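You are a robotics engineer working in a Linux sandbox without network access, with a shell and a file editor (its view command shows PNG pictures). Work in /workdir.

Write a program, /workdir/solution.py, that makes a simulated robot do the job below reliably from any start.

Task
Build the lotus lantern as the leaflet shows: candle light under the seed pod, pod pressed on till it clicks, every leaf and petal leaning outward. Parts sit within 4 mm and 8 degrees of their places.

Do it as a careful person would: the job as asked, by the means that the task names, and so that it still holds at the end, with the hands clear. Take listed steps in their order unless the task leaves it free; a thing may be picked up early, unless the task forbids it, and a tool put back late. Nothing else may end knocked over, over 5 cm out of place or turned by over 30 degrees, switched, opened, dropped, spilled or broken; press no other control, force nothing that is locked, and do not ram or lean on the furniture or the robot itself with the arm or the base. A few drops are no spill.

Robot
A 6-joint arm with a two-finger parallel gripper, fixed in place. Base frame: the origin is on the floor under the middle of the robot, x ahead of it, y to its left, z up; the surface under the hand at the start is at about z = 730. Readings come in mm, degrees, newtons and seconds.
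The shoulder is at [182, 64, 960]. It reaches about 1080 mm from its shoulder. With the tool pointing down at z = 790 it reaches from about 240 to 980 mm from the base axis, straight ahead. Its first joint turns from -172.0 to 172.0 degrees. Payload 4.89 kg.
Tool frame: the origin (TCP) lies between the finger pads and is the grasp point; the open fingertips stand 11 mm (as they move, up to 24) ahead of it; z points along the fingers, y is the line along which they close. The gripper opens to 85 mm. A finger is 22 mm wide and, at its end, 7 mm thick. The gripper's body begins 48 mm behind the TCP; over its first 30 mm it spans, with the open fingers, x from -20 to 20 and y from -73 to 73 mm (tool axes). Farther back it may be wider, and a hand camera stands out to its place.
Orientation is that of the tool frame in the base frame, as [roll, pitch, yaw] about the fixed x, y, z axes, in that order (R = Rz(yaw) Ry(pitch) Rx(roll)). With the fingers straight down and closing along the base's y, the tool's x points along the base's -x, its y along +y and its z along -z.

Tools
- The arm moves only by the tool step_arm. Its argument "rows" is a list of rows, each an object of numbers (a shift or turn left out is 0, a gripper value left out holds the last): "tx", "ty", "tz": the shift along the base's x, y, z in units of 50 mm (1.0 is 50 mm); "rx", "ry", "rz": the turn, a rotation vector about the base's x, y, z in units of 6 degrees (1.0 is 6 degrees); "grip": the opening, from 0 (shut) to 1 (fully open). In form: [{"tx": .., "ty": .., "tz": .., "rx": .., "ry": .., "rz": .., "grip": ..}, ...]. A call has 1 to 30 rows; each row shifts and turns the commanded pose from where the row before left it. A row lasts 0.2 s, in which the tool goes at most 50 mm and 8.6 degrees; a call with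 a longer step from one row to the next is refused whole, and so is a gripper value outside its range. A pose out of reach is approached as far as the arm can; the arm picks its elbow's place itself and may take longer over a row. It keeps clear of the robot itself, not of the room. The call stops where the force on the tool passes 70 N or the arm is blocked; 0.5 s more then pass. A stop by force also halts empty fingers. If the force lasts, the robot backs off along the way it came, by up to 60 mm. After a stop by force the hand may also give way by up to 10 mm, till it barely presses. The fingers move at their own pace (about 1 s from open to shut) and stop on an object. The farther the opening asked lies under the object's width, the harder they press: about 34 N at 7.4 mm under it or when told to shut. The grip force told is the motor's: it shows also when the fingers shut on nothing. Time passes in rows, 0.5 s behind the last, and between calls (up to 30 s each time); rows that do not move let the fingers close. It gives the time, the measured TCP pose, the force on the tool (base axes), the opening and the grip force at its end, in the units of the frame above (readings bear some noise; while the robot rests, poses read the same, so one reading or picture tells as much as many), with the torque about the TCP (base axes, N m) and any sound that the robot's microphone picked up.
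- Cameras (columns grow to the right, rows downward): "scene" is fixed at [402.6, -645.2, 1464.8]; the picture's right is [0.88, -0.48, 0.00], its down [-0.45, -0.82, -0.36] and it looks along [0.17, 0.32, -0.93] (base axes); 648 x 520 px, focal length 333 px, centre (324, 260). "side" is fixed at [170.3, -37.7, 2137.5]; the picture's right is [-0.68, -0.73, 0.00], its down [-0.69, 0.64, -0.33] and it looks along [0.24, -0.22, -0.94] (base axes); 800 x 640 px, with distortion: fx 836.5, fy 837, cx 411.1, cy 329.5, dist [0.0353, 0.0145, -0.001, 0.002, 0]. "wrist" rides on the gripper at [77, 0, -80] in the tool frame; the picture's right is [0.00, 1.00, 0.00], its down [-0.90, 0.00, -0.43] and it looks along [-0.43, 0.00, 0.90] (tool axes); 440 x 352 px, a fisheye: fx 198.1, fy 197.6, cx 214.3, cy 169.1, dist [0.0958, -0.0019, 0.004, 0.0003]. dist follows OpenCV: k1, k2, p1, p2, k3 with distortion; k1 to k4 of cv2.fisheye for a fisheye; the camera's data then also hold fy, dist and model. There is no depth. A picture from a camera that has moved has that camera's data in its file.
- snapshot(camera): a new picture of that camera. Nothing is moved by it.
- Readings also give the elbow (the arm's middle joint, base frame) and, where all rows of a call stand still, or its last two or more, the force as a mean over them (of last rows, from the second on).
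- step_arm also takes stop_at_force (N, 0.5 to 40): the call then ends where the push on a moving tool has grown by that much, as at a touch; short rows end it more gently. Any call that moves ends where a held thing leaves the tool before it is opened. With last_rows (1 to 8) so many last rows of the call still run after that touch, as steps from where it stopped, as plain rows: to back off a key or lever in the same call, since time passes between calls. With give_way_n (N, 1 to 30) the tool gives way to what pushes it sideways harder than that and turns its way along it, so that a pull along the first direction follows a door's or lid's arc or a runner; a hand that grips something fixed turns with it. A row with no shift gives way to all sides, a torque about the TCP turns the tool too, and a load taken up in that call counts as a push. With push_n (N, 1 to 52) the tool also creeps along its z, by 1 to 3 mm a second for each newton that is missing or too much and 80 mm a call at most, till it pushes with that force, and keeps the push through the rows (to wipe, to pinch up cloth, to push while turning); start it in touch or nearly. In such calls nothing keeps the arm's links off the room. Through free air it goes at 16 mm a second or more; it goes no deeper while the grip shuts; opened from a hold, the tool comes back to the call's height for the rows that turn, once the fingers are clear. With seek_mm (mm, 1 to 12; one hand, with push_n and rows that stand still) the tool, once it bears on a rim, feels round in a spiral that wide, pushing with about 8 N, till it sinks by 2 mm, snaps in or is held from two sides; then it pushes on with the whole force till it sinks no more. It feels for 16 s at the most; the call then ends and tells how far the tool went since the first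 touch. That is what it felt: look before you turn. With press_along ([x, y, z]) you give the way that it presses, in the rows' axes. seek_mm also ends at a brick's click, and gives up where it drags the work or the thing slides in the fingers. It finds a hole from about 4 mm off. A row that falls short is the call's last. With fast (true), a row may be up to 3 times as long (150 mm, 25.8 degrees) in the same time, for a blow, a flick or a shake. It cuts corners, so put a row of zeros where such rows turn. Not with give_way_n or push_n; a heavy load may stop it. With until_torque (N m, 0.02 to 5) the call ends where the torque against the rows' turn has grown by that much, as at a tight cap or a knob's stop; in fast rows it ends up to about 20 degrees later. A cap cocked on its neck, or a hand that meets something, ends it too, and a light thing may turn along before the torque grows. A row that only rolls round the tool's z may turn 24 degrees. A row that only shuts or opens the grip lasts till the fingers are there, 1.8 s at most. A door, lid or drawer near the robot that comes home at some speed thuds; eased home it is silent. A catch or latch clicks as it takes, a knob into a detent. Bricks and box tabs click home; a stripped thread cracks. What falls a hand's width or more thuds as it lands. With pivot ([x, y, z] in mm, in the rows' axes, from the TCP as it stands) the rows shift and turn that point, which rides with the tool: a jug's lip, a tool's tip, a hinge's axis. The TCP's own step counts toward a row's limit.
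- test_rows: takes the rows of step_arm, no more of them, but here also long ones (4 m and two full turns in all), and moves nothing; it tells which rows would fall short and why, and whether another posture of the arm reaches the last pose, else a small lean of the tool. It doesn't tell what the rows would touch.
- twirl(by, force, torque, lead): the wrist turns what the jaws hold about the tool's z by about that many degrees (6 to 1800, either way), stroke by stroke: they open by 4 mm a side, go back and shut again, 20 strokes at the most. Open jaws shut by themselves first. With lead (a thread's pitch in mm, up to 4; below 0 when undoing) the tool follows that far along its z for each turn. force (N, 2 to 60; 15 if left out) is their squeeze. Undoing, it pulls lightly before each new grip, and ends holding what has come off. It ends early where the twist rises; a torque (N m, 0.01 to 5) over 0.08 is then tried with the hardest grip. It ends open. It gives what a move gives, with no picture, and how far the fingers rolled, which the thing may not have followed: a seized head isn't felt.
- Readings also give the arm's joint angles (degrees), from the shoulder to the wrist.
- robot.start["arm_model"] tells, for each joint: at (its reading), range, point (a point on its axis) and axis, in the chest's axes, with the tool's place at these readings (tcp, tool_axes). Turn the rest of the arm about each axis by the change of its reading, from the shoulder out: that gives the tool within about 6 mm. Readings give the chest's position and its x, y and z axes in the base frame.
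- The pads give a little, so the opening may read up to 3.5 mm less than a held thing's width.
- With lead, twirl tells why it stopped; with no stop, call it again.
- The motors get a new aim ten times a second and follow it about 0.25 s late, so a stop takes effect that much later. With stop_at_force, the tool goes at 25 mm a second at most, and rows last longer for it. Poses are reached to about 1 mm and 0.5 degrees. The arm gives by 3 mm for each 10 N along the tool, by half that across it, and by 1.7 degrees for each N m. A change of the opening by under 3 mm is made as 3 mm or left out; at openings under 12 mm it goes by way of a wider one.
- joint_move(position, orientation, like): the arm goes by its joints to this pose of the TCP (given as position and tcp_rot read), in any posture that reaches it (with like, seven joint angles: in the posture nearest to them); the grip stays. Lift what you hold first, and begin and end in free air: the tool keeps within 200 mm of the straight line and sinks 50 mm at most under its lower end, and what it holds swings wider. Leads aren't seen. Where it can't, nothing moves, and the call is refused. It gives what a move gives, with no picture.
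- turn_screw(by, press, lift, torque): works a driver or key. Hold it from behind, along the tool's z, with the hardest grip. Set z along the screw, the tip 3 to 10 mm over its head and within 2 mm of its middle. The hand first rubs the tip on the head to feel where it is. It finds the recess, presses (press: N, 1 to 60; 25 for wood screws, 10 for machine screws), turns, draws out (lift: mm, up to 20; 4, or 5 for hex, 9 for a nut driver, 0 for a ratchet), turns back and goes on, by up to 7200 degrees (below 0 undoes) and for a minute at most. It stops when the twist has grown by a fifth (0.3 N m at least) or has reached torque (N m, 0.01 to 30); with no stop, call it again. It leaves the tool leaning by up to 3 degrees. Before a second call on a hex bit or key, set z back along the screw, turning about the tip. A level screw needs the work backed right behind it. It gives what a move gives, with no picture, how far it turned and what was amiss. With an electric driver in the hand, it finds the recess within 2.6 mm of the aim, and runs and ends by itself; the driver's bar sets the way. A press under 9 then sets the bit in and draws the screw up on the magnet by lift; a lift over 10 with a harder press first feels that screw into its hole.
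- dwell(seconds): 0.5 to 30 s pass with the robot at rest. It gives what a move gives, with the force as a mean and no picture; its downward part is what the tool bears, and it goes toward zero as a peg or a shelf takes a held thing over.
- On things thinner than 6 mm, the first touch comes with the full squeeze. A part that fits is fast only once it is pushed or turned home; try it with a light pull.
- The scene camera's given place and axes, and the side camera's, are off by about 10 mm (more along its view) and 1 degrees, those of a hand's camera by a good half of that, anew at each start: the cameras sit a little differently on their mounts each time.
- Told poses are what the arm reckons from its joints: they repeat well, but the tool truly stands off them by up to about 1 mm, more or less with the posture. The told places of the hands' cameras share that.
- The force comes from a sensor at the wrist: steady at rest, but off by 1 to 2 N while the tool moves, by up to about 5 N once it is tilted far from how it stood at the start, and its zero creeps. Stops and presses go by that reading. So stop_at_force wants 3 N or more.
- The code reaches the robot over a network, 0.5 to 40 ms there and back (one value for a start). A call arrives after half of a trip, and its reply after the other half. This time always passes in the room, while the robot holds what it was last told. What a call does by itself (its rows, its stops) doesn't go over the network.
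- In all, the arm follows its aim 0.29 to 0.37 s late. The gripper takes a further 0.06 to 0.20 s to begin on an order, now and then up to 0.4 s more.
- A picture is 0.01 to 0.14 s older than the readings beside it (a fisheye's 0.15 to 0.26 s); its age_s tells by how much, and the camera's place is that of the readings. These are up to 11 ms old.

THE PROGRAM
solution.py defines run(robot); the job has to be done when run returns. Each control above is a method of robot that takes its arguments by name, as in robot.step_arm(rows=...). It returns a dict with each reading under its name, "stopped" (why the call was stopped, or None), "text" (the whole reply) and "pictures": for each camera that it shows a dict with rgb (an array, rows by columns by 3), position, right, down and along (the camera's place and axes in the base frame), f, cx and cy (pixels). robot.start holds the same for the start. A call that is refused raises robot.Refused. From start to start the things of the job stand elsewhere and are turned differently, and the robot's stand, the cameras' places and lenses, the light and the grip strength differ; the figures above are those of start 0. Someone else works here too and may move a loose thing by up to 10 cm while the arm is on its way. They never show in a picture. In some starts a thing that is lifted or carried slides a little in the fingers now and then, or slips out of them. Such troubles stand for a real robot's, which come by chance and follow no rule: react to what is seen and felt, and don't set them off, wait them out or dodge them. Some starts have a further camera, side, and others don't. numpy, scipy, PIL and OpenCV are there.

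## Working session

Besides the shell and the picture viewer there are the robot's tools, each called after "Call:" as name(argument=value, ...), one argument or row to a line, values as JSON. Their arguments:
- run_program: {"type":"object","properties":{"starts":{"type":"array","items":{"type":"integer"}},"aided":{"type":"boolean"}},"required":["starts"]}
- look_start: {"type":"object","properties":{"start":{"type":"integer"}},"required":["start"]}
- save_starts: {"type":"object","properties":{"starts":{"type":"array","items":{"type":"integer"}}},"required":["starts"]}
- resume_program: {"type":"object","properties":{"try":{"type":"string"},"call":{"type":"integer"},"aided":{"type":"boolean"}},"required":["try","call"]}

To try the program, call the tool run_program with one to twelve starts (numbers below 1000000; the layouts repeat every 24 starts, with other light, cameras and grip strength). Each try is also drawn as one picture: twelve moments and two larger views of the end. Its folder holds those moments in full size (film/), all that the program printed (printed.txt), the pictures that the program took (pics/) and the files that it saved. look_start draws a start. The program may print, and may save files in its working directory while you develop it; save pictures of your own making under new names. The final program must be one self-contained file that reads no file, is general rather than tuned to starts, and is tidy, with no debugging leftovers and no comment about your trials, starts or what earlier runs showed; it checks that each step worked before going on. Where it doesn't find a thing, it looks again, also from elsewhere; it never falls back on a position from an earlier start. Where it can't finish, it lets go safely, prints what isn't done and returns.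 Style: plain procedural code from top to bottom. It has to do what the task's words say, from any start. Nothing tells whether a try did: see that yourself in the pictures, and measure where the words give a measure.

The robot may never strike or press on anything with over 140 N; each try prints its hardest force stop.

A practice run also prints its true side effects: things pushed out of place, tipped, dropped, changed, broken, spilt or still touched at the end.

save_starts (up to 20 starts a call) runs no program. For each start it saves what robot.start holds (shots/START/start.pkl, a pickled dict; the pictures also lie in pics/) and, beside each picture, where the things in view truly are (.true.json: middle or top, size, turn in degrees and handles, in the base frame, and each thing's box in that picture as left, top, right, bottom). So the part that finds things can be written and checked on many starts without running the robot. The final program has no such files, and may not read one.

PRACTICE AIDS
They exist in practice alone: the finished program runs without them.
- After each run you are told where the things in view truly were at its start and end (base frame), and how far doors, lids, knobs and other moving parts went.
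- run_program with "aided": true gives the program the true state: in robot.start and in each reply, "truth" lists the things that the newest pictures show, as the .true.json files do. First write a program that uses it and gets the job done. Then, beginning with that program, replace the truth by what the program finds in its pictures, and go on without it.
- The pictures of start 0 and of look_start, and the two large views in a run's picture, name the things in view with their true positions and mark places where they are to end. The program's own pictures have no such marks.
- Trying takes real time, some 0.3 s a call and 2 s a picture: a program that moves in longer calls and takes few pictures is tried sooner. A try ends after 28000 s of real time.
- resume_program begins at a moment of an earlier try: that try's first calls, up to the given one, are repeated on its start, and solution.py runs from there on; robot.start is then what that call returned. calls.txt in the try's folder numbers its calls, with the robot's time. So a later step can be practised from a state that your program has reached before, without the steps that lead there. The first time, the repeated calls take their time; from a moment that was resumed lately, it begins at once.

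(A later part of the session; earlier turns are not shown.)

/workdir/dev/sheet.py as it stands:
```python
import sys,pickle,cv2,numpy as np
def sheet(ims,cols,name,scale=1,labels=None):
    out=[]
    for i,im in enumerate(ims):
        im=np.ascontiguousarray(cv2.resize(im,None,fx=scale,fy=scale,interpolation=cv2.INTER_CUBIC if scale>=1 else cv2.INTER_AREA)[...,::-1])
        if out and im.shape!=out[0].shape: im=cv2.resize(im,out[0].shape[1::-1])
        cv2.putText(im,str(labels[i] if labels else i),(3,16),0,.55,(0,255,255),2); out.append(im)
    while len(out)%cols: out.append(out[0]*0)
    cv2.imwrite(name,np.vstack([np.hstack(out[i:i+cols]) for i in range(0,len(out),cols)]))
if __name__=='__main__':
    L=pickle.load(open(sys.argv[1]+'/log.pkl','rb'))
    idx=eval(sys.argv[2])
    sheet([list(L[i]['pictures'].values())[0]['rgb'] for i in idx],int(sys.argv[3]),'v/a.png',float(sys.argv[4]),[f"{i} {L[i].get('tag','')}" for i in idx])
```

```bash
cd /workdir; cat src/e_find.py
```

```text
# ---------------------------------------------------------------- finding things

WOOD = np.array([140.0, 106.0, 78.0])  # the bench's colour in neutral light
SURE, LIKELY = 1.1, 0.8  # merits with which a part counts as found
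TINTS = {"green": (-0.7, 1.0, -0.3), "pink": (0.6, -1.2, 0.6), "white": (-0.6, 0.0, 1.0),
         "candle": (0.7, -1.2, 0.3), "pod": (0.0, 0.7, -0.9)} | dict.fromkeys(RACKS, (-0.2, 0.0, 0.0))


def measure_wood(job, views):
    """The bench's colour around the base; all other colours are judged against it."""
    spots = apply(job["base"], np.vstack([circle(radius, 0, 90) for radius in range(110, 300, 20)]))
    colours = [sample(view["rgb"], project(view, spots))[sample(view["clear"], project(view, spots)) > 0] for view in views]
    job["wood"] = np.median(tones(np.vstack(colours)), axis=0)
    job["balance"] = (WOOD / np.median(np.vstack(colours), axis=0)).astype(np.float32)


def read_colours(job, view):
    """Adds a map for each colour: 100 where the picture has it, -100 where it hasn't, 0 where it can't tell."""
    magenta, blue, light = np.moveaxis(tones(cv2.GaussianBlur(view["rgb"], (0, 0), 0.6)) - job["wood"], -1, 0)
    wood = ramp(np.abs(magenta), 0.16, 0.08) * ramp(np.abs(blue), 0.26, 0.16) * ramp(light, -0.9, -0.6)
    bench = light[wood * view["clear"] > 0.9]
    light = light - (np.percentile(bench, 45) if len(bench) > 2000 else 0)
    pale = ramp(blue, 0.13, 0.26) * ramp(np.abs(magenta - 0.05), 0.3, 0.15) * ramp(light, -0.65, -0.35)
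    shares = {"green": ramp(magenta - 0.5 * light, -0.5, -0.9) * ramp(blue - 0.5 * magenta, 0.35, 0.5),
              "pink": ramp(magenta, 0.11, 0.24) * ramp(blue, -0.35, -0.15) * ramp(light, -1.0, -0.7),
              "white": pale * ramp(np.abs(magenta - 0.05), 0.2, 0.1) * ramp(light, -0.35, -0.05),
              "yellow": ramp(magenta, -0.12, -0.25) * ramp(blue - 0.5 * magenta, 0.36, 0.24) * ramp(light, -1.0, -0.7),
              "red": ramp(magenta, 0.2, 0.4) * ramp(blue, -0.03, -0.15),
              "dark": ramp(light, -0.3, -0.7) * ramp(np.abs(magenta), 0.4, 0.2),
              "board": 0.5 + wood * np.clip(light - 0.1, -0.5, 0.5), "wood": wood, "pale": pale,
              "edge": cv2.blur(ramp(cv2.morphologyEx(light, cv2.MORPH_GRADIENT, np.ones((3, 3))), 0.04, 0.16), (3, 3))}
    view["maps"] = {name: ((200 * share - 100) * view["clear"]).astype(np.int16) for name, share in shares.items()}
    return view


def motions(steps):
    """Many motions at once, each from a shift and a rotation vector."""
    poses = np.tile(np.eye(4), (len(steps), 1, 1))
    poses[:, :3, :3] = Rotation.from_rotvec(steps[:, 3:], degrees=True).as_matrix()
    poses[:, :3, 3] = steps[:, :3]
    return poses


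def apply_all(poses, points):
    return points @ np.swapaxes(poses[..., :3, :3], -1, -2) + poses[..., None, :3, 3]


def best_views(views, point, count):
    """The pictures that show a place nearest and most freely."""
    around = point + circle(28, 0, 8)
    worth = np.array([sample(view["clear"], project(view, around)).mean() ** 2
                      / np.linalg.norm(view["pose"][:3, 3] - point) for view in views])
    return [views[k] for k in np.argsort(-worth)[:min(count, max(3, np.sum(worth > 0.3 * worth.max())))]]


def likeness(views, shape, poses):
    """For each pose, how well the thing's pattern of colours lies on the pictures: 1 at the best."""
    total, pattern = np.zeros(len(poses)), shape["pattern"]
    for colour, weight, points in pattern:
        points = apply_all(poses, points).astype(np.float32)
        for view in views:
            total += weight * sample(view["maps"][colour], project(view, points)).mean(1)
    return total / (100 * max(len(views), 1) * sum(abs(weight) for _, weight, _ in pattern))


def oddness(shape, poses, base):
    """How unlikely it is that a part rests like that: sunk into the bench, in the air beside the lantern, or oddly tipped."""
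    lowest = apply_all(poses, np.vstack([hull[::1 + len(hull) // 16] for hull in shape["hulls"]]))[..., 2].min(1) - TABLE
    upright = np.maximum(poses[:, 2, :3] @ shape["rest"][2, :3], poses[:, 2, 2])
    aside = ramp(np.linalg.norm(poses[:, :2, 3] - base[:2, 3], axis=1), 120, 170)
    return ramp(lowest, -1, -40) + 0.04 * ramp(lowest, 2, 12) + aside * ramp(lowest, 16, 200) + 0.08 * ramp(upright, 1, 0)


def search(views, shape, poses, spread, keep, base=None):
    """Improves the most likely of the poses by ever smaller random steps. Gives poses and scores, the best first."""
    chance = np.random.default_rng(1)

    def rate(trials):
        return likeness(views, shape, trials) - (0 if base is None else oddness(shape, trials, base))

    scores, marks, chosen = rate(poses), apply_all(poses, shape["cloud"][::len(shape["cloud"]) // 8]), []
    for _ in range(keep):
        chosen.append(scores.argmax())
        scores[np.abs(marks - marks[chosen[-1]]).max((1, 2)) < 8 * spread[0]] -= 9
    poses = poses[chosen]
    for size in 0.8 ** np.arange(10):
        steps = chance.normal(size=(24, 6)) * spread * size
        steps = np.vstack([steps, -steps])
        centres = np.array([shift(*apply(pose, shape["centre"])) for pose in poses])
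        trials = centres[:, None] @ motions(steps) @ (inverse(centres) @ poses)[:, None]
        order = np.argsort(-rate(trials.reshape(-1, 4, 4)).reshape(keep, -1), axis=1)
        poses = centres @ motions(np.array([.35, .25, .17, .13, .1]) @ steps[order[:, :5]]) @ inverse(centres) @ poses
    scores = rate(poses)
    return poses[np.argsort(-scores)], np.sort(scores)[::-1]


def level_poses(frame, xs, ys, angles):
    return frame @ motions(grid(xs, ys, [0], [0], [0], angles))


def thing(kind, pose, **more):
    cloud = apply(pose, SHAPES[kind]["cloud"])
    return {"kind": kind, "pose": pose, "cloud": cloud, "tree": cKDTree(cloud),
            "centre": apply(pose, SHAPES[kind]["centre"]), **more}


def find_bench(job, views):
    """The frame of the work place: at the base, with x toward the leaflet. Tells how well the leaflet is seen."""
    poses = np.vstack([level_poses(job["base"] @ turn(z=angle), np.arange(100, 320, 12), np.arange(-120, 121, 30), [0])
                       for angle in range(0, 360, 6)])
    poses, scores = search(views, SHAPES["leaflet"], poses, (5, 12, 0, 0, 0, 2), 3)
    job["bench"] = shift(*job["base"][:3, 3]) @ turn(z=heading(poses[0][:3, 0]))
    job["fixtures"] = [thing("leaflet", poses[0])]
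    return scores[0]


def find_fixture(views, kind, poses):
    """A fixed thing, at or near the best of many poses."""
    scores = np.zeros(len(poses))
    _, patches = np.unique(np.round((poses[:, :2, 3] - poses[0, :2, 3]) / 120), axis=0, return_inverse=True)
    for patch in range(patches.max() + 1):
        within = patches.ravel() == patch
        scores[within] = likeness(best_views(views, poses[within, :3, 3].mean(0), 5), SHAPES[kind], poses[within])
    poses = poses[np.argsort(-scores)[:100]]
    poses, _ = search(best_views(views, poses[0][:3, 3], 8), SHAPES[kind], poses, (3, 4, 0, 0, 0, 1.2), 4)
    return thing(kind, poses[0])


def find_fixtures(job, views):
    """The leaflet, the leaflet and the stand of the kit beside it, the wall, and the three racks."""
    leaflet, bench = job["fixtures"][0]["pose"], job["bench"]
    theirs = find_fixture(views, "leaflet", level_poses(leaflet, [0], np.r_[-900:-440:15, 440:900:15], [0]))
    side = np.sign(apply(inverse(bench), theirs["centre"])[1])
    stand = find_fixture(views, "stand", level_poses(bench, np.arange(-60, 61, 3), side * np.arange(380, 580, 3), [0]))
    wall = thing("wall", stand["pose"] @ shift(y=-side * STAND_TO_WALL))
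    job["fixtures"] = [find_fixture(views, "leaflet", leaflet[None]), theirs, stand, wall]
    poses = level_poses(bench, np.arange(-100, 101, 7), np.arange(-420, 421, 10), np.arange(-12, 13, 4))
    for kind in RACKS:
        for other in job["fixtures"]:
            poses = poses[other["tree"].query(poses[:, :3, 3], distance_upper_bound=25)[0] > 25]
        job["fixtures"].append(find_fixture(views, kind, poses))


def find_table(job, views):
    """The bare places on the bench this side of the other kit, and the stretch of the bench that they span."""
    cells, theirs = grid(np.arange(-560, 480, 8), np.arange(-680, 681, 8), [0]), job["fixtures"][2]["centre"]
    cells = apply(job["bench"], cells[cells[:, 1] / apply(inverse(job["bench"]), theirs)[1] < 1.05]).astype(np.float32)
    job["bare"] = cKDTree(cells[chart(views, cells, ["wood"])[0] > 0.2])
    job["table"] = Delaunay(cv2.convexHull(job["bare"].data[:, :2].astype(np.float32))[:, 0])


def silhouette(view, corners, pitch):
    """Points along the outline of a convex body in a picture, with the ways along it and out of it."""
    ends = corners[cv2.convexHull(project(view, corners).astype(np.float32), returnPoints=False)[:, 0]]
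    ways = np.roll(ends, -1, 0) - ends
    lengths = np.linalg.norm(ways, axis=1)
    marks = np.arange(pitch / 2, lengths.sum(), pitch)
    side = np.searchsorted(np.cumsum(lengths), marks)
    points = ends[side] + unit(ways[side]) * (marks - (np.cumsum(lengths) - lengths)[side])[:, None]
    outward = unit(np.cross(ways[side], points - view["pose"][:3, 3]))
    return points, unit(ways[side]), outward * np.sign(((points - corners.mean(0)) * outward).sum(1))[:, None]


def beside(view, points, corners, margin):
    """Which of the points show outside a convex body's outline, by some pixels."""
    outline = cv2.convexHull(project(view, corners).astype(np.float32))
    return np.array([cv2.pointPolygonTest(outline, pixel, True) < -margin for pixel in project(view, points)], bool)


def unhidden(view, points, others):
    """Which of the points no other thing hides from the camera; others is a tree of those things' points."""
    clear = sample(view["clear"], project(view, points)) > 0
    if others is None:
        return clear
    rays = points[:, None] + unit(view["pose"][:3, 3] - points)[:, None] * np.arange(4, 100, 4.0)[:, None]
    return clear & np.isinf(others.query(rays, distance_upper_bound=2.8)[0]).all(1)


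def edges(job, view, kind, pose, reach, others):
    """A part's edges in a picture: model points, their rates, how far off they are seen, weights, and their sort."""
    shape, camera = SHAPES[kind], apply(inverse(pose), view["pose"][:3, 3])
    if kind in RINGS:
        tab = shape["tab"] * (np.sign(camera[0]), 1, 1)
        free = beside(view, apply(pose, tab[0]), apply(pose, shape["rim"][0]), 2)
        lines = {"tab": tab[:, (tab[2] @ unit(camera) < 0.15) & free], "rim": shape["rim"], "rib": shape["rib"]}
        lines = {sort: (apply(pose, each[0]), *each[1:] @ pose[:3, :3].T) for sort, each in lines.items()}
    else:
        hulls = [apply(pose, hull) for hull in shape["hulls"]]
        outlines = [np.array(silhouette(view, hull, 3.5)) for hull in hulls]
        lines = {"solid": np.hstack([each[:, beside(view, each[0], other, 1)] for each, other in zip(outlines, hulls[::-1])])}
    points, tangents, outward = (np.vstack(each) for each in zip(*lines.values()))
    sorts = np.repeat(list(lines), [len(each[0]) for each in lines.values()])
    pixels, normals, rates = cross_lines(view, points, tangents, outward)
    scale = np.linalg.norm(rates, axis=1)
    shown = unhidden(view, points, others) & ((rates * outward).sum(1) > 0.3 * scale)
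    offsets, wire = np.arange(-reach, reach + 0.1, 0.25), (WIRE * scale * (sorts == "rim"))[:, None]

    def colours(extra):
        return profiles(view, pixels, normals, offsets + extra) * job["balance"]

    inner, outer = colours(-wire - 0.6) - colours(-wire + 0.6), colours(wire - 0.6) - colours(wire + 0.6)
    paler = np.maximum(outer @ TINTS["white"], 0)
    left, right = colours(-1.3), colours(1.3)
    # From close by, the wire round a white blade shows both its edges.
    both = np.sqrt(np.linalg.norm(outer, axis=2) * 0.3 + paler) + ramp(wire, 1, 1.25) * np.sqrt(np.linalg.norm(inner, axis=2) * 0.11)
    scores = {"solid": inner @ TINTS[kind],
              "tab": np.linalg.norm(outer, axis=2) * 0.4 + paler,
              "rim": both ** 2 if kind == "white" else inner @ TINTS[kind] + 0.3 * paler,
              "rib": 0.4 * (np.linalg.norm(2 * colours(0) - left - right, axis=2) - np.linalg.norm(left - right, axis=2))}
    scores = np.select([(sorts == sort)[:, None] for sort in scores], list(scores.values()))
    misses, strength = peaks(scores * (1 - 0.35 * (offsets / reach) ** 2), offsets)
    misses -= np.where(sorts == "rim", -0.29 if kind == "white" else 0.07, 0.08 * (sorts == "tab"))
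    return [each[shown] for each in (points, rates, misses, ramp(strength, 3, 10), sorts)]


def refine(job, views, kind, pose, others=None, reaches=(3.0, 2.0, 1.5, 1.5), prior=None):
    """Fits a part's edges to the pictures. Gives its pose and the share of its edges that are seen where they belong."""
    held, moved = np.diag([.1, .1, .1, .1, .1, .1]) if prior is None else prior, np.zeros(6)
    for reach in reaches:
        found = [edges(job, view, kind, pose, reach, others) for view in views]
        points, rates, misses, weights, sorts = (np.concatenate(each) for each in zip(*found))
        centre = apply(pose, SHAPES[kind]["centre"])
        rows = motion_rows(points, rates, centre)
        step = solve(rows, misses, weights, 0.25 * reach, held, -held @ moved)
        pose, moved = nudge(pose, centre, step), moved + step
    agreed = weights * ramp(np.abs(misses - rows @ step), 0.9, 0.4)
    return pose, agreed.sum() / max(len(agreed), (35 if kind in RINGS else 15) * min(len(views), 3))


def without(views, things, kind):
    """The pictures, blank where known things could be taken for a kind of part. Blades of other colours can't."""
    hulls = [apply(each["pose"], hull) for each in things
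             for hull in SHAPES[each["kind"]]["hulls"][each["kind"] in RINGS and each["kind"] != kind:]]
    colours, rest = {colour for colour, _, _ in SHAPES[kind]["pattern"]}, []
    for view in views:
        mask = np.zeros_like(view["clear"])
        for hull in hulls:
            if ((hull - view["pose"][:3, 3]) @ view["pose"][:3, 2]).min() > 0:
                cv2.fillConvexPoly(mask, cv2.convexHull(np.round(project(view, hull)).astype(np.int32)), 1)
        mask = cv2.dilate(mask, np.ones((3, 3))) > 0
        maps = {colour: np.where(mask, np.int16(-10), view["maps"][colour]) for colour in colours if mask.any()}
        rest.append(dict(view, maps=view["maps"] | maps))
    return rest


def tree_near(things, point, reach):
    clouds = [other["cloud"][np.abs(other["cloud"] - point).max(1) < reach] for other in things]
    return cKDTree(np.vstack(clouds + [np.zeros(3)]), balanced_tree=False)


def lying_poses(kind, place, count, scatter=4.0):
    """Random ways for a part to lie or stand with its middle near a place."""
    shape, chance = SHAPES[kind], np.random.default_rng(2)
    if kind in RINGS:
        ways = [(shape["rest"], 4), (shape["rest"], 20), (shape["rest"], 20), (shape["rest"], 45), (np.eye(4), 3),
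                (shape["overturned"], 4), (shape["overturned"], 35)]
    else:
        ways = [(np.eye(4), 0), (turn(y=90), 5)]
    poses = []
    for attitude, wobble in ways:
        steps = chance.normal(size=(count, 6)) * (1, 1, 1.5, 0, 0, 0) * scatter
        steps[:, 5] = np.arange(count) * 360 / count
        poses.append(motions(steps) @ motions(chance.normal(size=(count, 6)) * (0, 0, 0, wobble, wobble, 0)) @ attitude)
    return shift(*place) @ np.vstack(poses) @ shift(*-shape["centre"])


def chart(views, cells, colours):
    """For each colour, how much the pictures agree that the places have it: from -1 (not, or unseen) to 1."""
    sums, weights = -25, 0.25
    for view in views:
        pixels = project(view, cells)
        weight = np.minimum(330 / np.linalg.norm(cells - view["pose"][:3, 3].astype(np.float32), axis=-1), 1) ** 3
        sums = sums + weight * np.array([sample(view["maps"][colour], pixels) for colour in colours])
        weights = weights + weight * sample(view["clear"], pixels)
    return sums / (100 * weights)


def fit_part(job, views, kind, place, others):
    """The best pose for a part near a place, and its merit: its likeness plus the share of its edges that are seen."""
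    shape = SHAPES[kind]
    care = 1 + 2 * (np.linalg.norm(place[:2] - job["base"][:2, 3]) < 150 and any("seat" in part for part in job["parts"]))
    poses = lying_poses(kind, place, 300 * care, 7.0)
    poses, scores = search(views[:4], shape, poses, (2.5, 2.5, 2.5, 8, 8, 8), 6 * care, job["base"])
    poses = np.vstack([poses, lying_poses(kind, apply(poses[0], shape["centre"]), 200 * care, 2.5)])
    poses, scores = search(views, shape, poses, (1.5, 1.5, 1.5, 6, 6, 6), 5 * care, job["base"])
    fits = [refine(job, views, kind, pose, others) for pose in poses[scores > scores[0] - 0.08][:4 * care]]
    if kind in RINGS:
        fits += [refine(job, views, kind, pose @ flip, others)
                 for pose, _ in sorted(fits, key=lambda fit: -fit[1])[:care] for flip in shape["flips"][:care]]
    poses, qualities = (np.array(each) for each in zip(*fits))
    merits = likeness(views, shape, poses) - oddness(shape, poses, job["base"]) + qualities
    return poses[merits.argmax()], merits.max()


def find_parts(job, views, known, middle, half, least):
    """Adds to the known parts those that show with the least merit, in a rectangle about a place on the bench."""
    parts = list(known)
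    if len(parts) == sum(COUNTS.values()):
        return parts
    axes = [np.arange(-h, h + 1, 6.0) for h in half] + [np.r_[6:80:11, 88:140:16]]
    frame = shift(*middle[:2], TABLE) @ turn(z=heading(job["bench"][:3, 0]))
    cells = apply(frame, grid(*axes)).astype(np.float32).reshape(*map(len, axes), 3)
    possible = job["table"].find_simplex(cells[..., :2]) >= 0
    for leaflet in job["fixtures"][:2]:
        x, y, _ = np.moveaxis(apply(inverse(leaflet["pose"] @ turn(y=LEAFLET_LEAN)), cells), -1, 0)
        possible &= (x < -3 - 10 * (cells[..., 2] > TABLE + 20)) | (np.abs(y) > LEAFLET_HALF_WIDTH)
    possible &= (cells[..., 2] < TABLE + 90) | (np.linalg.norm(cells[..., :2] - job["base"][:2, 3], axis=-1) < 150)
    for kind, count in COUNTS.items():
        wanted, found = count - sum(part["kind"] == kind for part in parts), []
        if wanted <= 0:
            continue
        colour = SHAPES[kind]["pattern"][0][0]
        hints = without(views, parts + job["fixtures"][:2] * (kind == "white"), kind)
        shares = cv2.GaussianBlur(chart(hints, cells, [colour])[0], (0, 0), SHAPES[kind]["width"] / 30)
        shares[~possible] = -1
        trials = 0
        while shares.max() > -0.3 and trials < 2 * wanted + 3 and sum(part["merit"] > SURE for part in found) < wanted:
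            place = cells[np.unravel_index(shares.argmax(), shares.shape)].astype(float)
            shares[np.linalg.norm((cells - place) * (1, 1, 0.7), axis=-1) < 20] = -1
            near = without(best_views(views, place, 6), parts + found, kind)
            if chart(near, place + circle(6, 0, 6), [colour]).mean() > -0.05:
                trials += 1
                pose, merit = fit_part(job, near, kind, place, tree_near(parts + found + job["fixtures"], place, 130))
                if merit > least:
                    found.append(thing(kind, pose, merit=merit))
        parts += sorted(found, key=lambda part: -part["merit"])[:wanted]
    return parts
```

```bash
cd /workdir; ls runs; ls runs/015* | head -20; for d in runs/015*/ ; do echo $d; done; cat dev/e8.py | head -60; cat dev/lab.py
```

```text
003_start0
004_start0
005_start0
005_start24
005_start48
006_start120
006_start144
006_start168
006_start192
006_start216
006_start72
006_start96
007_start0
007_start1
007_start10
007_start11
007_start2
007_start3
007_start4
007_start5
007_start6
007_start7
007_start8
007_start9
008_start12
008_start13
008_start14
008_start15
008_start16
008_start17
008_start18
008_start19
008_start20
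008_start21
008_start22
008_start23
009_start0
009_start1
009_start2
010_start0
010_start16
010_start20
010_start3
010_start4
010_start6
010_start7
010_start9
011_start240
011_start243
011_start246
011_start247
011_start249
011_start252
011_start256
011_start259
011_start260
011_start261
012_start0
013_start0
014_start1
014_start15
014_start6
015_start265
015_start266
015_start268
015_start269
015_start272
015_start274
015_start275
015_start277
015_start278
015_start279
runs/015_start265:
calls.txt
film
film.png
out.txt
pics
printed.txt
rec.pkl
solution.py

runs/015_start266:
calls.txt
film
film.png
out.txt
pics
printed.txt
rec.pkl
solution.py

runs/015_start265/
runs/015_start266/
runs/015_start268/
runs/015_start269/
runs/015_start272/
runs/015_start274/
runs/015_start275/
runs/015_start277/
runs/015_start278/
runs/015_start279/


def build(job):
    chance = np.random.default_rng(int(job['base'][0, 3] * 10))
    done = 0
    for it in range(30):
        cands = [p for p in loose_parts(job) if p['kind'] in RINGS and p['pose'][2, :3] @ SHAPES[p['kind']]['rest'][2, :3] > .99 and np.linalg.norm(p['centre'] - AXIS) < 900 and p['cloud'][:, 2].min() < TABLE + 3]
        kind = ['white', 'pink', 'green'][it % 3]
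        cands = [p for p in cands if p['kind'] == kind]
        if not cands: continue
        c = cands[chance.integers(len(cands))]['centre']
        inspect(job, c)
        part = min(loose_parts(job), key=lambda p: np.linalg.norm(p['centre'] - c))
        obs = tree_near(everything(job, part), c, 200); cloud = cloud_near(everything(job, part), c, 260)
        rib = apply(part['pose'], SHAPES[kind]['rib'][0]); point = rib[4]
        axis = unit((rib[-1] - rib[0]) * (1, 1, 0))
        found = None
        for ang in list(chance.permutation([90, -90])) + list(chance.permutation([45, -45, 135, -135, 0, 180])) if done % 2 == 0 else chance.permutation([45, -45, 135, -135, 0, 180]):
            way = apply(turn(z=ang), axis)
            if all(obs.query(part['cloud'] + s * way)[0].min() > 2 for s in (10, 20, 30, 36)):
                for spin in chance.permutation([0, 90, 180, 270]):
                    tool = shift(*point) @ turn(z=heading(axis) + spin) @ turn(x=180) @ shift(z=-finger_tip(0))
                    if all(arm_room(job, shift(*s * way) @ tool) > 5 and hand_gap(shift(*s * way) @ tool, 0., cloud) > 3 for s in (0, 15, 30)): found = tool; break
            if found is not None: break
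        if found is None: continue
        want = [1.5, 3.0][(done // 3) % 2]
        travel(job, shift(z=HOVER) @ tool, 0); move(job, shift(z=12) @ tool, 14, rest=3)
        zero = job['force']; log = []
        for h in np.arange(9, -6, -1.0):
            move(job, shift(z=h) @ tool, rest=2); f = job['force'] - zero; log.append('%.0f:%.1f' % (h, f[2]))
            if f[2] > 1: break
        h += (f[2] - want) / 3.3
        move(job, shift(z=h) @ tool, rest=2); log.append('= %.1f' % (job['force'] - zero)[2])
        for s in (10, 20, 30):
            move(job, shift(*s * way + h * UP) @ tool, 4, rest=2); f = job['force'] - zero; log.append('| %.1f %.1f' % (f @ way, f[2]))
        move(job, shift(z=HOVER) @ job['aim'], 10, rest=2)
        inspect(job, c + 15 * way)
        new = min([p for p in loose_parts(job) if p['kind'] == kind], key=lambda p: np.linalg.norm(p['centre'] - c - 15 * way))
        d = apply(new['pose'], SHAPES[kind]['rib'][0][4]) - point
        say('DRAG', kind, 'ang', ang, 'spin', spin, 'want', want, 'z %.1f' % (point[2] - TABLE), ' '.join(log), '-> along %.1f side %.1f' % (d @ way, d @ np.cross(UP, way)), turn_between(part['pose'], new['pose']))
        done += 1
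        if done >= 6: break
    return True
import sys,pickle,glob,time,os; sys.path.insert(0,'/workdir/dev')
os.environ['OPENBLAS_NUM_THREADS']='1'
from sheet import sheet
for f in sorted(glob.glob('/workdir/src/*.py')): exec(compile(open(f).read(),f,'exec'))
np.set_printoptions(precision=2,suppress=True,linewidth=170); cv2.setNumThreads(1)
def survey(n):
    d=glob.glob(f'/workdir/runs/00[78]_start{n}')[0]; L=pickle.load(open(d+'/log.pkl','rb')); s=pickle.load(open(d+'/start.pkl','rb'))
    job={}; s.setdefault('text',''); take_reading(job,s); job['eye']=inverse(job['tool'])@make_view(s['pictures']['wrist'])['pose']; V=[]
    for l in L[:-1]:
        take_reading(job,l['state']); v=make_view(l['pictures']['wrist']); v.update(tool=job['tool'],width=job['width'],tag=l['tag']); V.append(v)
    T={}
    for l in [s]+L:
        for t in l.get('truth') or []: T[(t['name'],)+tuple(t['centre'])]=t
    job['truth']=list(T.values()); job['start']=s
    return job,V
def overlay(v,sets,scale=3,crop=None,at=None):
    im=cv2.resize(v['rgb'],None,fx=scale,fy=scale,interpolation=cv2.INTER_CUBIC)
    for X,col in sets:
        u=(project(v,X)+.5)*scale-.5
        for a in u:
            if abs(a).max()<1e4: cv2.circle(im,(int(round(a[0])),int(round(a[1]))),1,col,-1)
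    if crop:
        c=u.mean(0) if at is None else project(v,np.array(at,float))*scale; im=cv2.getRectSubPix(im,crop,(float(int(c[0])),float(int(c[1]))))
    return im
def calibrated(n):
    job,V=survey(n); job['eye'],job['base']=pickle.load(open('/workdir/dev/cal.pkl','rb'))[n]
    for v in V: mount(job,v)
    return job,V
def true_parts(job):
    out=[]
    for t in job['truth']:
        k=t['name'].split()[0]; c=SHAPES[k]['cloud']; mid=(c.min(0)+c.max(0))/2
        out.append({'kind':k,'pose':shift(*t['centre'])@turn(z=t['yaw'])@turn(y=t['tilt'])@shift(*-mid),'t':t,'mid':mid})
    return out
def surveyed(n):
    job,V=calibrated(n); measure_wood(job,V[3:8]); [read_colours(job,v) for v in V]
    job['bench'],F=pickle.load(open('/workdir/dev/fix.pkl','rb'))[n]; job['fixtures']=[thing(*f) for f in F]; find_table(job,V)
    return job,V
def compare(job,parts):
    out=[]
    for t in true_parts(job):
        c=np.array(t['t']['centre']); P=[p for p in parts if p['kind']==t['kind']]
        if not P: out.append((t,None,np.full(5,99))); continue
        p=min(P,key=lambda p:np.linalg.norm(apply(p['pose'],t['mid'])-c)); R=p['pose']
        out.append((t,p,np.r_[apply(R,t['mid'])-c,((heading(R[:3,0])-t['t']['yaw']+180)%360-180)*abs(R[2,2]),np.degrees(np.arccos(R[2,2]))-t['t']['tilt']]))
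    return out
def wire(v,k,pose): return np.vstack([silhouette(v,apply(pose,SHAPES[k]['hulls'][-1]),3.5)[0]]+([apply(pose,SHAPES[k][z][0]) for z in('rim','rib')] if k in RINGS else []))
def add_wall(job):
    F=job['fixtures']
    if len(F)==6: F.insert(3,thing('wall',F[2]['pose']@shift(y=-np.sign(apply(inverse(job['bench']),F[2]['centre'])[1])*STAND_TO_WALL)))
def world(n):
    f=f'/workdir/dev/world{n}.pkl'
    if not os.path.exists(f):
        job,V=surveyed(n); job.pop('start'); pickle.dump(job,open(f,'wb'))
    job=pickle.load(open(f,'rb')); job['fixtures']=[thing(t['kind'],t['pose']) for t in job['fixtures']]
    job['parts']=[thing(k,pose if k in RINGS else shift(*apply(pose,SHAPES[k]['centre'])[:2],730),merit=s) for k,pose,s,q in pickle.load(open(f'/workdir/dev/parts{n}.pkl','rb'))[0]]
    job['tried']=[]; job['pushes']=0; job['focus']=job['tool'][:3,3]; add_wall(job); note_tall_things(job); return job
def describe(job,p):
    c=apply(inverse(job['bench']),p['centre']); return '%s(%d,%d,z%d r%d roll%d)'%(p['kind'],*c,np.hypot(*(p['centre']-AXIS)[:2]),np.degrees(np.arcsin(p['pose'][2,1])))
import json
def records(run):
    f=open(f'/workdir/runs/{run}/rec.pkl','rb'); R=[]
    try:
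        while 1: R.append(pickle.load(f))
    except EOFError: return R
import functools; records=functools.cache(records)
def picture(run,call):
    F=sorted(glob.glob(f'/workdir/runs/{run}/pics/*_wrist.png'),key=lambda f:int(os.path.basename(f).split('_')[0])); C=[r['call'] for r in records(run) if r['tag']=='look']
    return cv2.imread(F[C.index(call)-len(C)])[...,::-1].copy()
def state(run,call,tag=None):
    R=records(run); r=[r for r in R if r['call']<=call and tag in (None,r['tag'])][-1]; job=dict(r)
    job['parts']=[thing(k,p,**({} if s is None else {'seat':s})) for k,p,s in r['parts']]; job['fixtures']=[thing(*f) for f in r['fixtures']]
    for t in R:
        if t['tag']=='table': job['bare']=cKDTree(t['bare']); job['table']=Delaunay(cv2.convexHull(t['bare'][:,:2].astype(np.float32))[:,0])
    add_wall(job); note_tall_things(job); job['R']=R; job['run']=run; return job
def getview(job,call):
    r=[r for r in job['R'] if r['call']==call and r['tag']=='look'][0]; p=json.load(open(f"/workdir/runs/{job['run']}/pics/000_wrist.json")); p['rgb']=picture(job['run'],call)
    v=make_view(p); v.update(tool=r['tool'],width=r['width'],call=call); return read_colours(job,mount(job,v))
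def near_part(job,x,y): return min(loose_parts(job),key=lambda p:np.linalg.norm(apply(inverse(job['bench']),p['centre'])[:2]-(x,y)))
def topmap(job,centre,half=220,px=400,extra=()):
    im=np.full((px,px,3),90,np.uint8); col={'green':(0,200,0),'pink':(255,100,180),'white':(255,255,255),'base':(0,90,60),'leaflet':(200,200,150),'candle':(255,0,0),'pod':(255,220,0)}
    def uv(X): return (((np.atleast_2d(X)-centre)[:,[1,0]]*-1/half+1)*px/2).astype(int)
    for t in everything(job):
        for u in uv(t['cloud']): cv2.circle(im,tuple(map(int,u)),1,col.get(t['kind'],(160,110,40)),-1)
    for X,c in extra:
        for u in uv(X): cv2.circle(im,tuple(map(int,u)),2,c,-1)
    cv2.line(im,(px//2,px//2),tuple(map(int,uv(AXIS)[0])),(0,0,0),1)
    return im
def with_locals(f,*a,**k):
    loc={}
    def tr(fr,e,x):
        if fr.f_code is f.__code__: loc['f']=fr; sys.settrace(None)
    sys.settrace(tr); r=f(*a,**k); return r,loc['f'].f_locals
```

```bash
cd /workdir; for d in runs/015*/ runs/011*/; do echo == $d; awk '/TASK pod/{p=1} p{print} /FIT True pod/{exit}' $d/out.txt | grep -E "TASK|press|load" | cut -c1-150 | sed 's/  */ /g' | awk '{ if ($3=="press") print $3,$4,$5,$6,$7,$8,$9; else if ($3=="load") printf "L%s ", $4; else print }' ; done | cut -c1-130
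```

```text
== runs/015_start265/
 90 121 TASK pod(34,342,z24 r617 t0) fit c0.2 w45 o60 lean3 t-3 m1.61 cpu14
Lq0.86/k0.78 press True 13.1:0 12.0:-0 10.2:-0 9.4:-0 8.1:-0
== runs/015_start266/
 89 132 TASK pod(-254,154,z26 r498 t0) fit c0.2 w45 o60 lean3 t-3 m1.40 cpu18
Lq0.85/k0.70 press False 12.9:1 12.9:3 12.8:6 12.6:8 12.7:5
Lq0.89/k0.90 press False 12.8:-0 12.5:2 12.4:4 12.3:7 12.4:5
Lq0.85/k0.85 press False 13.4:3 13.3:5 13.3:7 13.3:6 aside
Lq0.91/k0.90 press False 13.2:1 13.2:2 13.0:6 12.7:8 10.4:-1
Lq0.94/k0.91 press False 13.2:0 13.1:3 12.9:6 12.8:8 12.9:5
Lq0.95/k0.94  166 229 TASK pod(-327,-56,z25 r591 t0) fit c0.2 w45 o60 lean3 t4 m1.36 cpu19
 185 253 TASK pod(-306,25,z26 r542 t0) fit c0.2 w45 o60 lean3 t4 m1.51 cpu20
Lq0.89/k0.75 press True 13.2:0 11.6:0 10.5:0 8.8:0 7.9:0
== runs/015_start268/
 90 133 TASK pod(8,334,z25 r574 t0) fit c0.2 w45 o60 lean3 t4 m1.51 cpu22
Lq0.91/k0.49 press False 12.8:0 12.3:2 12.3:5 12.2:7 12.1:11
Lq0.91/k0.91 press False 12.4:-0 11.9:1 11.9:5 11.9:7 11.9:9
Lq0.89/k0.85 press False 12.5:0 12.3:2 12.2:5 12.2:7 12.2:5
Lq0.90/k0.91 press False 13.2:-0 12.3:2 12.2:5 12.2:7 12.2:5
Lq0.86/k0.83 press False 13.3:0 12.1:2 12.0:5 12.0:7 12.0:5
Lq0.95/k0.96  170 233 TASK pod(-256,-191,z25 r611 t0) fit c0.2 w45 o60 lean3 t4 m1.44 cpu23
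Lq0.93/k0.69 press False 12.7:-0 12.1:1 12.1:5 12.1:7 12.1:5
Lq0.89/k0.89 press False 12.6:-0 12.2:1 12.2:5 12.1:7 12.1:5
Lq0.85/k0.85 press True 12.7:0 11.8:0 10.8:0 8.6:0 7.7:0
== runs/015_start269/
 89 122 TASK pod(245,284,z24 r915 t0) fit c0.2 w45 o60 lean4 t-3 m1.70 cpu13
Lq0.84/k0.50 press True 12.3:-0 11.9:1 9.2:3 8.3:0 7.4:-0
== runs/015_start272/
 89 118 TASK pod(-98,354,z25 r472 t0) fit c0.2 w45 o60 lean3 t4 m1.50 cpu13
Lq0.96/k0.63 press True 12.7:-0 11.1:0 9.8:0 8.8:-0 7.0:-0
== runs/015_start274/
 89 126 TASK pod(177,347,z24 r795 t0) fit c0.2 w45 o60 lean3 t-3 m1.66 cpu15
Lq0.93/k0.71 press True 13.2:-0 11.4:-0 10.2:-0 9.2:-0 8.0:-0
== runs/015_start275/
 90 128 TASK pod(-318,263,z24 r266 t0) fit c1.4 w45 o60 lean28 t-28 m1.68 cpu24
Lq0.99/k0.97 press False 12.6:0 12.4:2 12.3:6 12.2:9 12.3:3
Lq0.82/k0.74 press False 13.1:0 12.1:1 12.0:6 11.9:9 12.0:4
Lq0.95/k0.84 press False 12.9:1 12.4:2 12.3:6 12.3:9 12.3:4
Lq0.85/k0.76 press False 13.1:-0 12.2:0 12.2:5 12.1:7 12.1:5
Lq0.84/k0.81 press False 12.7:0 12.2:2 12.0:6 12.0:8 12.0:6
Lq0.99/k0.95  168 218 TASK pod(-296,-119,z24 r441 t0) fit c0.3 w45 o60 lean3 t-3 m1.54 cpu26
Lq0.91/k0.82 press True 12.6:-0 11.3:-1 9.5:-1 8.4:-1 7.4:-1
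== runs/015_start277/
 88 122 TASK pod(59,365,z23 r692 t0) fit c0.2 w45 o60 lean3 t-3 m1.68 cpu14
Lq0.96/k0.90 press True 12.7:0 11.6:-0 10.6:0 9.6:-0 7.5:0
== runs/015_start278/
 90 121 TASK pod(-7,342,z24 r612 t0) fit c0.2 w45 o60 lean3 t4 m1.61 cpu16
Lq0.87/k0.45 press False 12.4:0 11.7:1 11.6:3 11.6:7 11.6:4
Lq0.93/k0.85 press False 12.4:0 11.7:0 11.6:2 11.6:5 11.5:9
Lq0.92/k0.77 press False 12.4:0 11.5:0 11.2:3 11.2:5 11.2:7
Lq0.90/k0.91 press False 12.9:0 11.7:0 11.2:3 11.2:5 11.2:7
Lq0.89/k0.88 press False 12.9:-0 11.2:1 11.2:3 11.1:5 11.0:9
Lq0.98/k0.99  172 222 TASK pod(-312,-184,z24 r558 t0) fit c0.2 w45 o60 lean3 t4 m1.41 cpu17
Lq0.88/k0.72 press True 12.7:0 11.8:1 11.8:3 8.4:0 7.5:0
== runs/015_start279/
 88 120 TASK pod(13,320,z24 r583 t0) fit c0.2 w45 o60 lean3 t4 m1.64 cpu18
Lq0.92/k0.86 press True 12.3:0 11.4:0 10.3:-0 8.4:-0 7.6:0
== runs/011_start240/
 129 170 TASK pod(83,364,z24 r656 t0) fit c0.7 w45 o60 lean3 t4 m1.60 cpu15
Lq0.90/k0.90 Lq0.85/k0.82 Lq0.73/k0.47 press False 23.6:-1 22.5:-3 21.1:-3 20.1:-2 18.3:-2
Lq0.82/k0.08 press False 18.8:4 18.3:4 17.3:6 17.0:9 16.9:3
Lq0.86/k0.27 press False 20.9:5 20.3:5 19.0:5 17.7:7 17.3:2
Lq0.79/k0.41 press False 18.3:4 18.1:6 18.0:9 17.9:4 aside
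Lq0.85/k0.80 press False 18.0:5 17.7:7 17.8:6 aside [-0.2
Lq0.87/k0.84 press False 18.0:5 17.8:8 17.9:3 aside [-0.2
Lq0.85/k0.85 press False 17.4:2 17.0:6 16.6:8 16.6:4 aside
Lq0.71/k0.75 press False 17.0:2 16.8:5 16.6:9 16.7:5 aside
Lq0.73/k0.72 press False 16.8:5 16.6:8 16.8:4 aside [0.
Lq0.79/k0.70 press False 16.9:4 16.7:7 16.4:10 16.4:5 aside
Lq0.75/k0.75 press False 16.8:3 16.7:7 16.8:4 aside [0.
Lq0.65/k0.65  252 320 TASK pod(-236,31,z30 r446 t25) fit c0.8 w45 o60 lean2 t-28 m1.58 cpu17
Lq1.00/k0.73 Lq0.80/k0.74 Lq0.84/k0.79 press False 19.7:3 19.6:7 19.6:3 aside [0.
Lq0.91/k0.84 press False 19.7:5 19.5:7 19.4:9 19.5:5 aside
Lq0.88/k0.84 press False 19.0:5 18.9:8 19.0:4 aside [0.
Lq0.73/k0.72 press False 19.0:5 18.9:8 19.0:3 aside [0.
Lq0.81/k0.70 press False 19.0:5 18.9:7 18.8:5 aside [0.
Lq0.83/k0.72 press False 18.9:5 18.9:7 19.1:5 aside [0.
Lq0.85/k0.79 press False 18.4:3 18.2:8 18.3:4 aside [0.
Lq0.80/k0.74 press False 18.8:4 18.7:7 18.5:9 18.5:4 aside
Lq0.73/k0.64 press False 18.4:5 18.2:8 18.3:4 aside [0.
Lq0.85/k0.70 press False 18.9:3 18.8:5 18.7:9 18.7:5 aside
Lq0.77/k0.74 press False 18.8:3 18.7:5 18.5:8 18.5:6 aside
Lq0.97/k0.92  356 436 TASK pod(-255,77,z21 r402 t71) fit c2.1 w45 o60 lean3 t-68 m0.80 cpu21
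Lq0.47/k0.09 Lq0.46/k0.51 Lq0.61/k0.51 press False 19.0:3 18.6:5 17.8:8 17.8:4 aside
Lq0.63/k0.37 press False 20.2:4 19.7:6 19.4:7 19.5:5 aside
Lq0.76/k0.39 press False 20.2:3 19.5:6 19.0:9 19.1:4 aside
Lq0.54/k0.39 press False 19.5:3 18.9:6 18.2:9 18.1:4 aside
Lq0.70/k0.39 press False 20.3:1 19.7:5 19.0:7 18.7:2 aside
Lq0.69/k0.54 press False 19.8:4 19.0:6 17.9:9 17.6:1 aside
Lq0.69/k0.64 press False 16.6:2 16.0:4 14.6:7 14.0:7 13.6:8
Lq0.71/k0.59 press False 16.2:3 16.0:6 15.6:9 15.5:3 aside
Lq0.70/k0.51 press False 15.9:4 15.4:7 15.0:7 14.9:5 aside
Lq0.71/k0.69 press False 15.7:4 15.4:7 15.4:1 aside [0.
Lq0.71/k0.43 press False 15.2:3 14.8:7 14.5:10 14.5:4 aside
== runs/011_start243/
 239 318 TASK pod(1,344,z24 r570 t0) fit c0.7 w45 o60 lean3 t-3 m1.65 cpu24
Lq0.92/k0.71 Lq0.99/k0.95 Lq0.93/k0.92 press True 12.4:0 11.3:0 10.2:0 8.5:0 7.6:0
== runs/011_start246/
 90 132 TASK pod(-36,339,z24 r588 t0) fit c0.7 w45 o60 lean3 t-3 m1.58 cpu22
Lq0.90/k0.82 Lq0.91/k0.85 Lq0.90/k0.86 press True 12.6:-0 11.3:-0 10.4:-0 8.7:-0 7.5:-0
== runs/011_start247/
 90 127 TASK pod(102,348,z23 r713 t0) fit c0.7 w45 o60 lean3 t-3 m1.65 cpu14
Lq0.95/k0.87 Lq0.90/k0.88 Lq0.94/k0.91 press True 12.4:-0 11.4:0 10.4:0 8.9:0 7.7:0
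== runs/011_start249/
 89 130 TASK pod(-232,349,z25 r387 t0) fit c0.8 w45 o60 lean19 t-19 m1.57 cpu20
Lq0.99/k0.98 Lq0.74/k0.48 Lq0.79/k0.76 press False 16.7:3 16.7:5 16.6:7 16.6:11 16.8:5
Lq0.80/k0.75 press False 16.8:4 16.8:6 16.7:8 16.8:5 aside
Lq0.80/k0.64 press False 14.2:4 14.4:7 14.3:9 14.4:5 aside
Lq0.77/k0.74 press False 14.2:3 14.2:7 14.2:3 aside [0.
Lq0.89/k0.70 press False 13.2:0 13.0:4 13.0:7 13.0:9 13.0:5
Lq0.85/k0.84 press False 12.9:1 12.8:3 12.7:5 12.6:9 12.7:5
Lq0.89/k0.91 press False 13.0:2 13.0:5 13.0:8 13.0:3 aside
Lq0.87/k0.88 press False 12.8:1 12.8:3 12.7:5 12.6:8 12.6:5
Lq0.88/k0.84 press False 13.2:0 13.1:3 13.1:7 13.1:9 13.1:5
Lq0.86/k0.80 press False 13.1:1 13.1:3 12.9:5 12.8:8 13.0:5
Lq0.81/k0.83 press False 13.1:1 13.0:3 13.0:5 12.7:9 12.9:5
Lq0.92/k0.93  206 265 TASK pod(-280,112,z24 r403 t0) fit c0.7 w45 o60 lean11 t-12 m1.67 cpu22
Lq0.95/k0.98 Lq0.87/k0.83 Lq0.93/k0.91 press True 12.6:-0 11.8:0 10.7:0 8.5:0 7.5:0
== runs/011_start252/
 320 406 TASK pod(47,341,z24 r659 t0) fit c0.7 w45 o60 lean3 t-3 m1.63 cpu20
Lq0.91/k0.82 Lq0.94/k0.91 Lq0.75/k0.49 press False 24.9:-0 23.8:-0 22.2:-0 20.8:-1 19.4:-1
Lq0.10/k0.07 press False 10.4:0 9.2:0 8.2:0 7.0:0 4.1:0
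Lq0.08/k0.09 press False 11.5:0 10.3:0 9.1:0 8.3:1 6.1:0
Lq0.09/k0.06 press False 12.2:0 11.0:0 10.0:0 8.1:0 7.0:0
Lq0.09/k0.09 press False 12.4:-0 11.2:0 10.1:0 9.0:0 7.0:-0
Lq0.11/k0.11 press False 13.1:-0 11.9:-0 9.8:0 8.7:1 7.6:0
Lq0.08/k0.09 press False 13.0:0 12.0:0 10.1:0 9.1:0 8.9:3
Lq0.02/k0.02 press False 13.1:-0 12.1:0 10.2:0 9.6:1 9.2:4
Lq0.05/k0.04 press False 13.3:0 11.5:0 10.4:0 9.8:0 8.7:2
Lq0.39/k0.09 press False 13.4:-0 11.4:0 10.4:0 9.3:0 7.2:0
Lq0.33/k0.06 press False 12.9:-0 12.0:-0 10.8:-0 8.8:0 7.7:0
Lq0.39/k0.03  562 716 TASK pod(-260,50,z25 r458 t0) fit c0.7 w45 o60 lean3 t-3 m1.57 cpu24
Lq0.88/k0.80 Lq0.95/k0.92 Lq0.98/k0.94 press False 24.4:2 23.5:2 21.6:2 18.5:-0 16.5:-4
Lq0.52/k0.15 press False 14.5:4 14.4:7 14.5:3 aside [0.
Lq0.62/k0.58 press False 15.5:4 15.3:6 14.9:8 14.9:3 aside
Lq0.55/k0.55 press False 14.9:3 14.6:6 14.2:7 14.3:3 aside
Lq0.54/k0.52 press False 15.0:3 14.9:5 14.9:7 14.7:9 14.7:5
Lq0.51/k0.49 press False 14.8:3 14.7:5 14.6:7 14.6:5 aside
Lq0.61/k0.56 press False 15.3:3 14.8:6 14.6:8 14.7:4 aside
Lq0.70/k0.50 press False 20.6:4 20.1:5 19.6:7 19.1:9 19.0:5
Lq0.80/k0.53 press False 20.6:4 20.0:4 19.1:7 18.5:7 18.0:2
Lq0.65/k0.11 press False 18.0:3 17.9:6 17.7:10 17.9:3 aside
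Lq0.71/k0.63 press False 18.1:5 17.9:7 17.4:9 17.4:5 aside
Lq0.87/k0.68  687 864 TASK pod(-261,41,z31 r463 t26) fit c1.3 w45 o60 lean1 t-28T m1.59 cpu26
Lq0.91/k0.10 Lq0.93/k0.92 Lq0.83/k0.82 press False 19.9:4 19.5:6 19.4:8 19.5:4 aside
Lq0.81/k0.89 press False 20.0:3 20.0:5 19.6:8 19.6:5 aside
Lq0.80/k0.78 press False 19.4:2 18.9:5 18.8:6 18.5:8 18.3:7
Lq0.79/k0.75 press False 19.6:4 19.5:6 19.1:8 19.2:4 aside
Lq0.85/k0.87 press False 19.5:4 19.4:5 19.3:7 19.3:5 aside
Lq0.85/k0.83 press False 19.9:2 19.7:6 19.6:7 19.5:6 aside
Lq0.81/k0.73 press False 17.9:3 17.8:5 17.7:7 17.3:8 17.4:5
Lq0.74/k0.72 press False 19.1:2 18.8:6 18.8:8 18.8:4 aside
Lq0.81/k0.78 press False 18.3:2 18.0:5 17.9:6 17.6:8 17.6:5
Lq0.75/k0.72 press False 18.7:4 18.6:6 18.3:9 18.3:6 aside
Lq0.83/k0.62 press False 18.6:2 18.4:4 18.1:6 17.6:9 17.6:6
Lq0.90/k0.80  851 1067 TASK pod(-276,-72,z23 r535 t86) fit c1.9 w45 o60 lean42 t-44T m1.23 cpu37
Lq0.67/k0.64 Lq0.78/k0.59 Lq0.70/k0.69 press False 20.0:3 19.8:6 19.3:8 19.2:4 aside
Lq0.82/k0.81 press False 19.6:3 19.5:7 19.6:3 aside [0.
Lq0.81/k0.82 press False 18.7:4 18.6:7 18.4:11 18.4:5 aside
Lq0.75/k0.72 press False 19.1:3 19.0:7 18.9:10 18.9:5 aside
Lq0.80/k0.79 press False 19.2:2 19.1:7 19.0:9 19.0:5 aside
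Lq0.76/k0.73 press False 19.0:4 19.0:7 18.8:9 18.9:5 aside
Lq0.79/k0.71 press False 17.9:4 17.8:7 17.2:9 17.2:6 aside
Lq0.74/k0.72 press False 18.7:4 18.5:6 18.3:10 18.3:3 aside
Lq0.75/k0.57 press False 18.4:3 18.3:6 18.1:9 18.1:4 aside
Lq0.74/k0.67 press False 18.6:4 18.5:7 18.4:9 18.5:5 aside
Lq0.75/k0.67 press False 18.1:4 17.9:6 17.5:9 17.5:7 aside
Lq0.67/k0.66  961 1200 TASK pod(-315,24,z24 r436 t75) fit c2.0 w45 o60 lean15 t-59 m1.25 cpu39
Lq0.76/k0.11  984 1233 TASK pod(-297,89,z21 r404 t84) fit c3.0 w45 o60 lean8 t-76 m1.50 cpu40
Lq0.93/k0.87 Lq0.49/k0.48 Lq0.56/k0.55 press False 18.9:3 18.9:6 18.0:10 18.1:4 aside
Lq0.54/k0.37 press False 18.2:4 18.4:7 18.5:3 aside [0.
Lq0.62/k0.56 press False 18.6:3 18.5:7 17.6:11 17.7:4 aside
Lq0.54/k0.34 press False 17.7:5 17.5:8 17.7:4 aside [0.
Lq0.58/k0.56 press False 17.7:5 17.6:8 17.7:4 aside [0.
Lq0.53/k0.52 press False 17.4:3 17.3:6 17.1:9 17.2:4 aside
Lq0.47/k0.35 press False 17.8:3 17.6:6 17.4:10 17.6:5 aside
Lq0.47/k0.46 press False 17.4:3 17.3:6 17.0:8 17.0:6 aside
Lq0.39/k0.34 press False 17.1:4 16.9:8 17.0:6 aside [0.
Lq0.43/k0.40 press False 17.2:5 16.8:8 17.0:4 aside [0.
Lq0.42/k0.35 press False 17.6:3 17.1:5 16.9:9 17.1:4 aside
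== runs/011_start256/
 90 120 TASK pod(-16,346,z25 r655 t0) fit c0.7 w45 o60 lean3 t-3 m1.61 cpu16
Lq0.93/k0.78 Lq0.89/k0.81 Lq0.90/k0.80 press True 13.0:0 11.6:0 10.8:-0 8.5:-0 7.2:-0
== runs/011_start259/
 89 128 TASK pod(-217,354,z26 r453 t0) fit c0.7 w45 o60 lean3 t4 m1.57 cpu15
Lq0.90/k0.51 Lq0.91/k0.90 Lq0.76/k0.50 press False 13.7:2 13.8:4 13.6:5 13.3:8 13.4:5
Lq0.83/k0.73 press False 13.5:1 13.4:4 13.4:6 13.2:8 13.2:6
Lq0.82/k0.78 press True 12.3:0 11.2:0 10.4:0 9.1:-0 7.1:0
== runs/011_start260/
 89 124 TASK pod(71,351,z25 r690 t0) fit c0.7 w45 o60 lean3 t4 m1.66 cpu14
Lq0.88/k0.87 Lq0.83/k0.82 Lq0.80/k0.78 press True 12.4:-0 11.4:0 9.5:0 8.4:1 7.5:0
== runs/011_start261/
 90 128 TASK pod(45,364,z25 r621 t0) fit c0.7 w45 o60 lean3 t-3 m1.66 cpu17
Lq0.99/k0.97 Lq0.87/k0.80 Lq0.89/k0.86 press True 13.1:-0 12.2:3 12.1:4 12.1:6 7.0:-0
```

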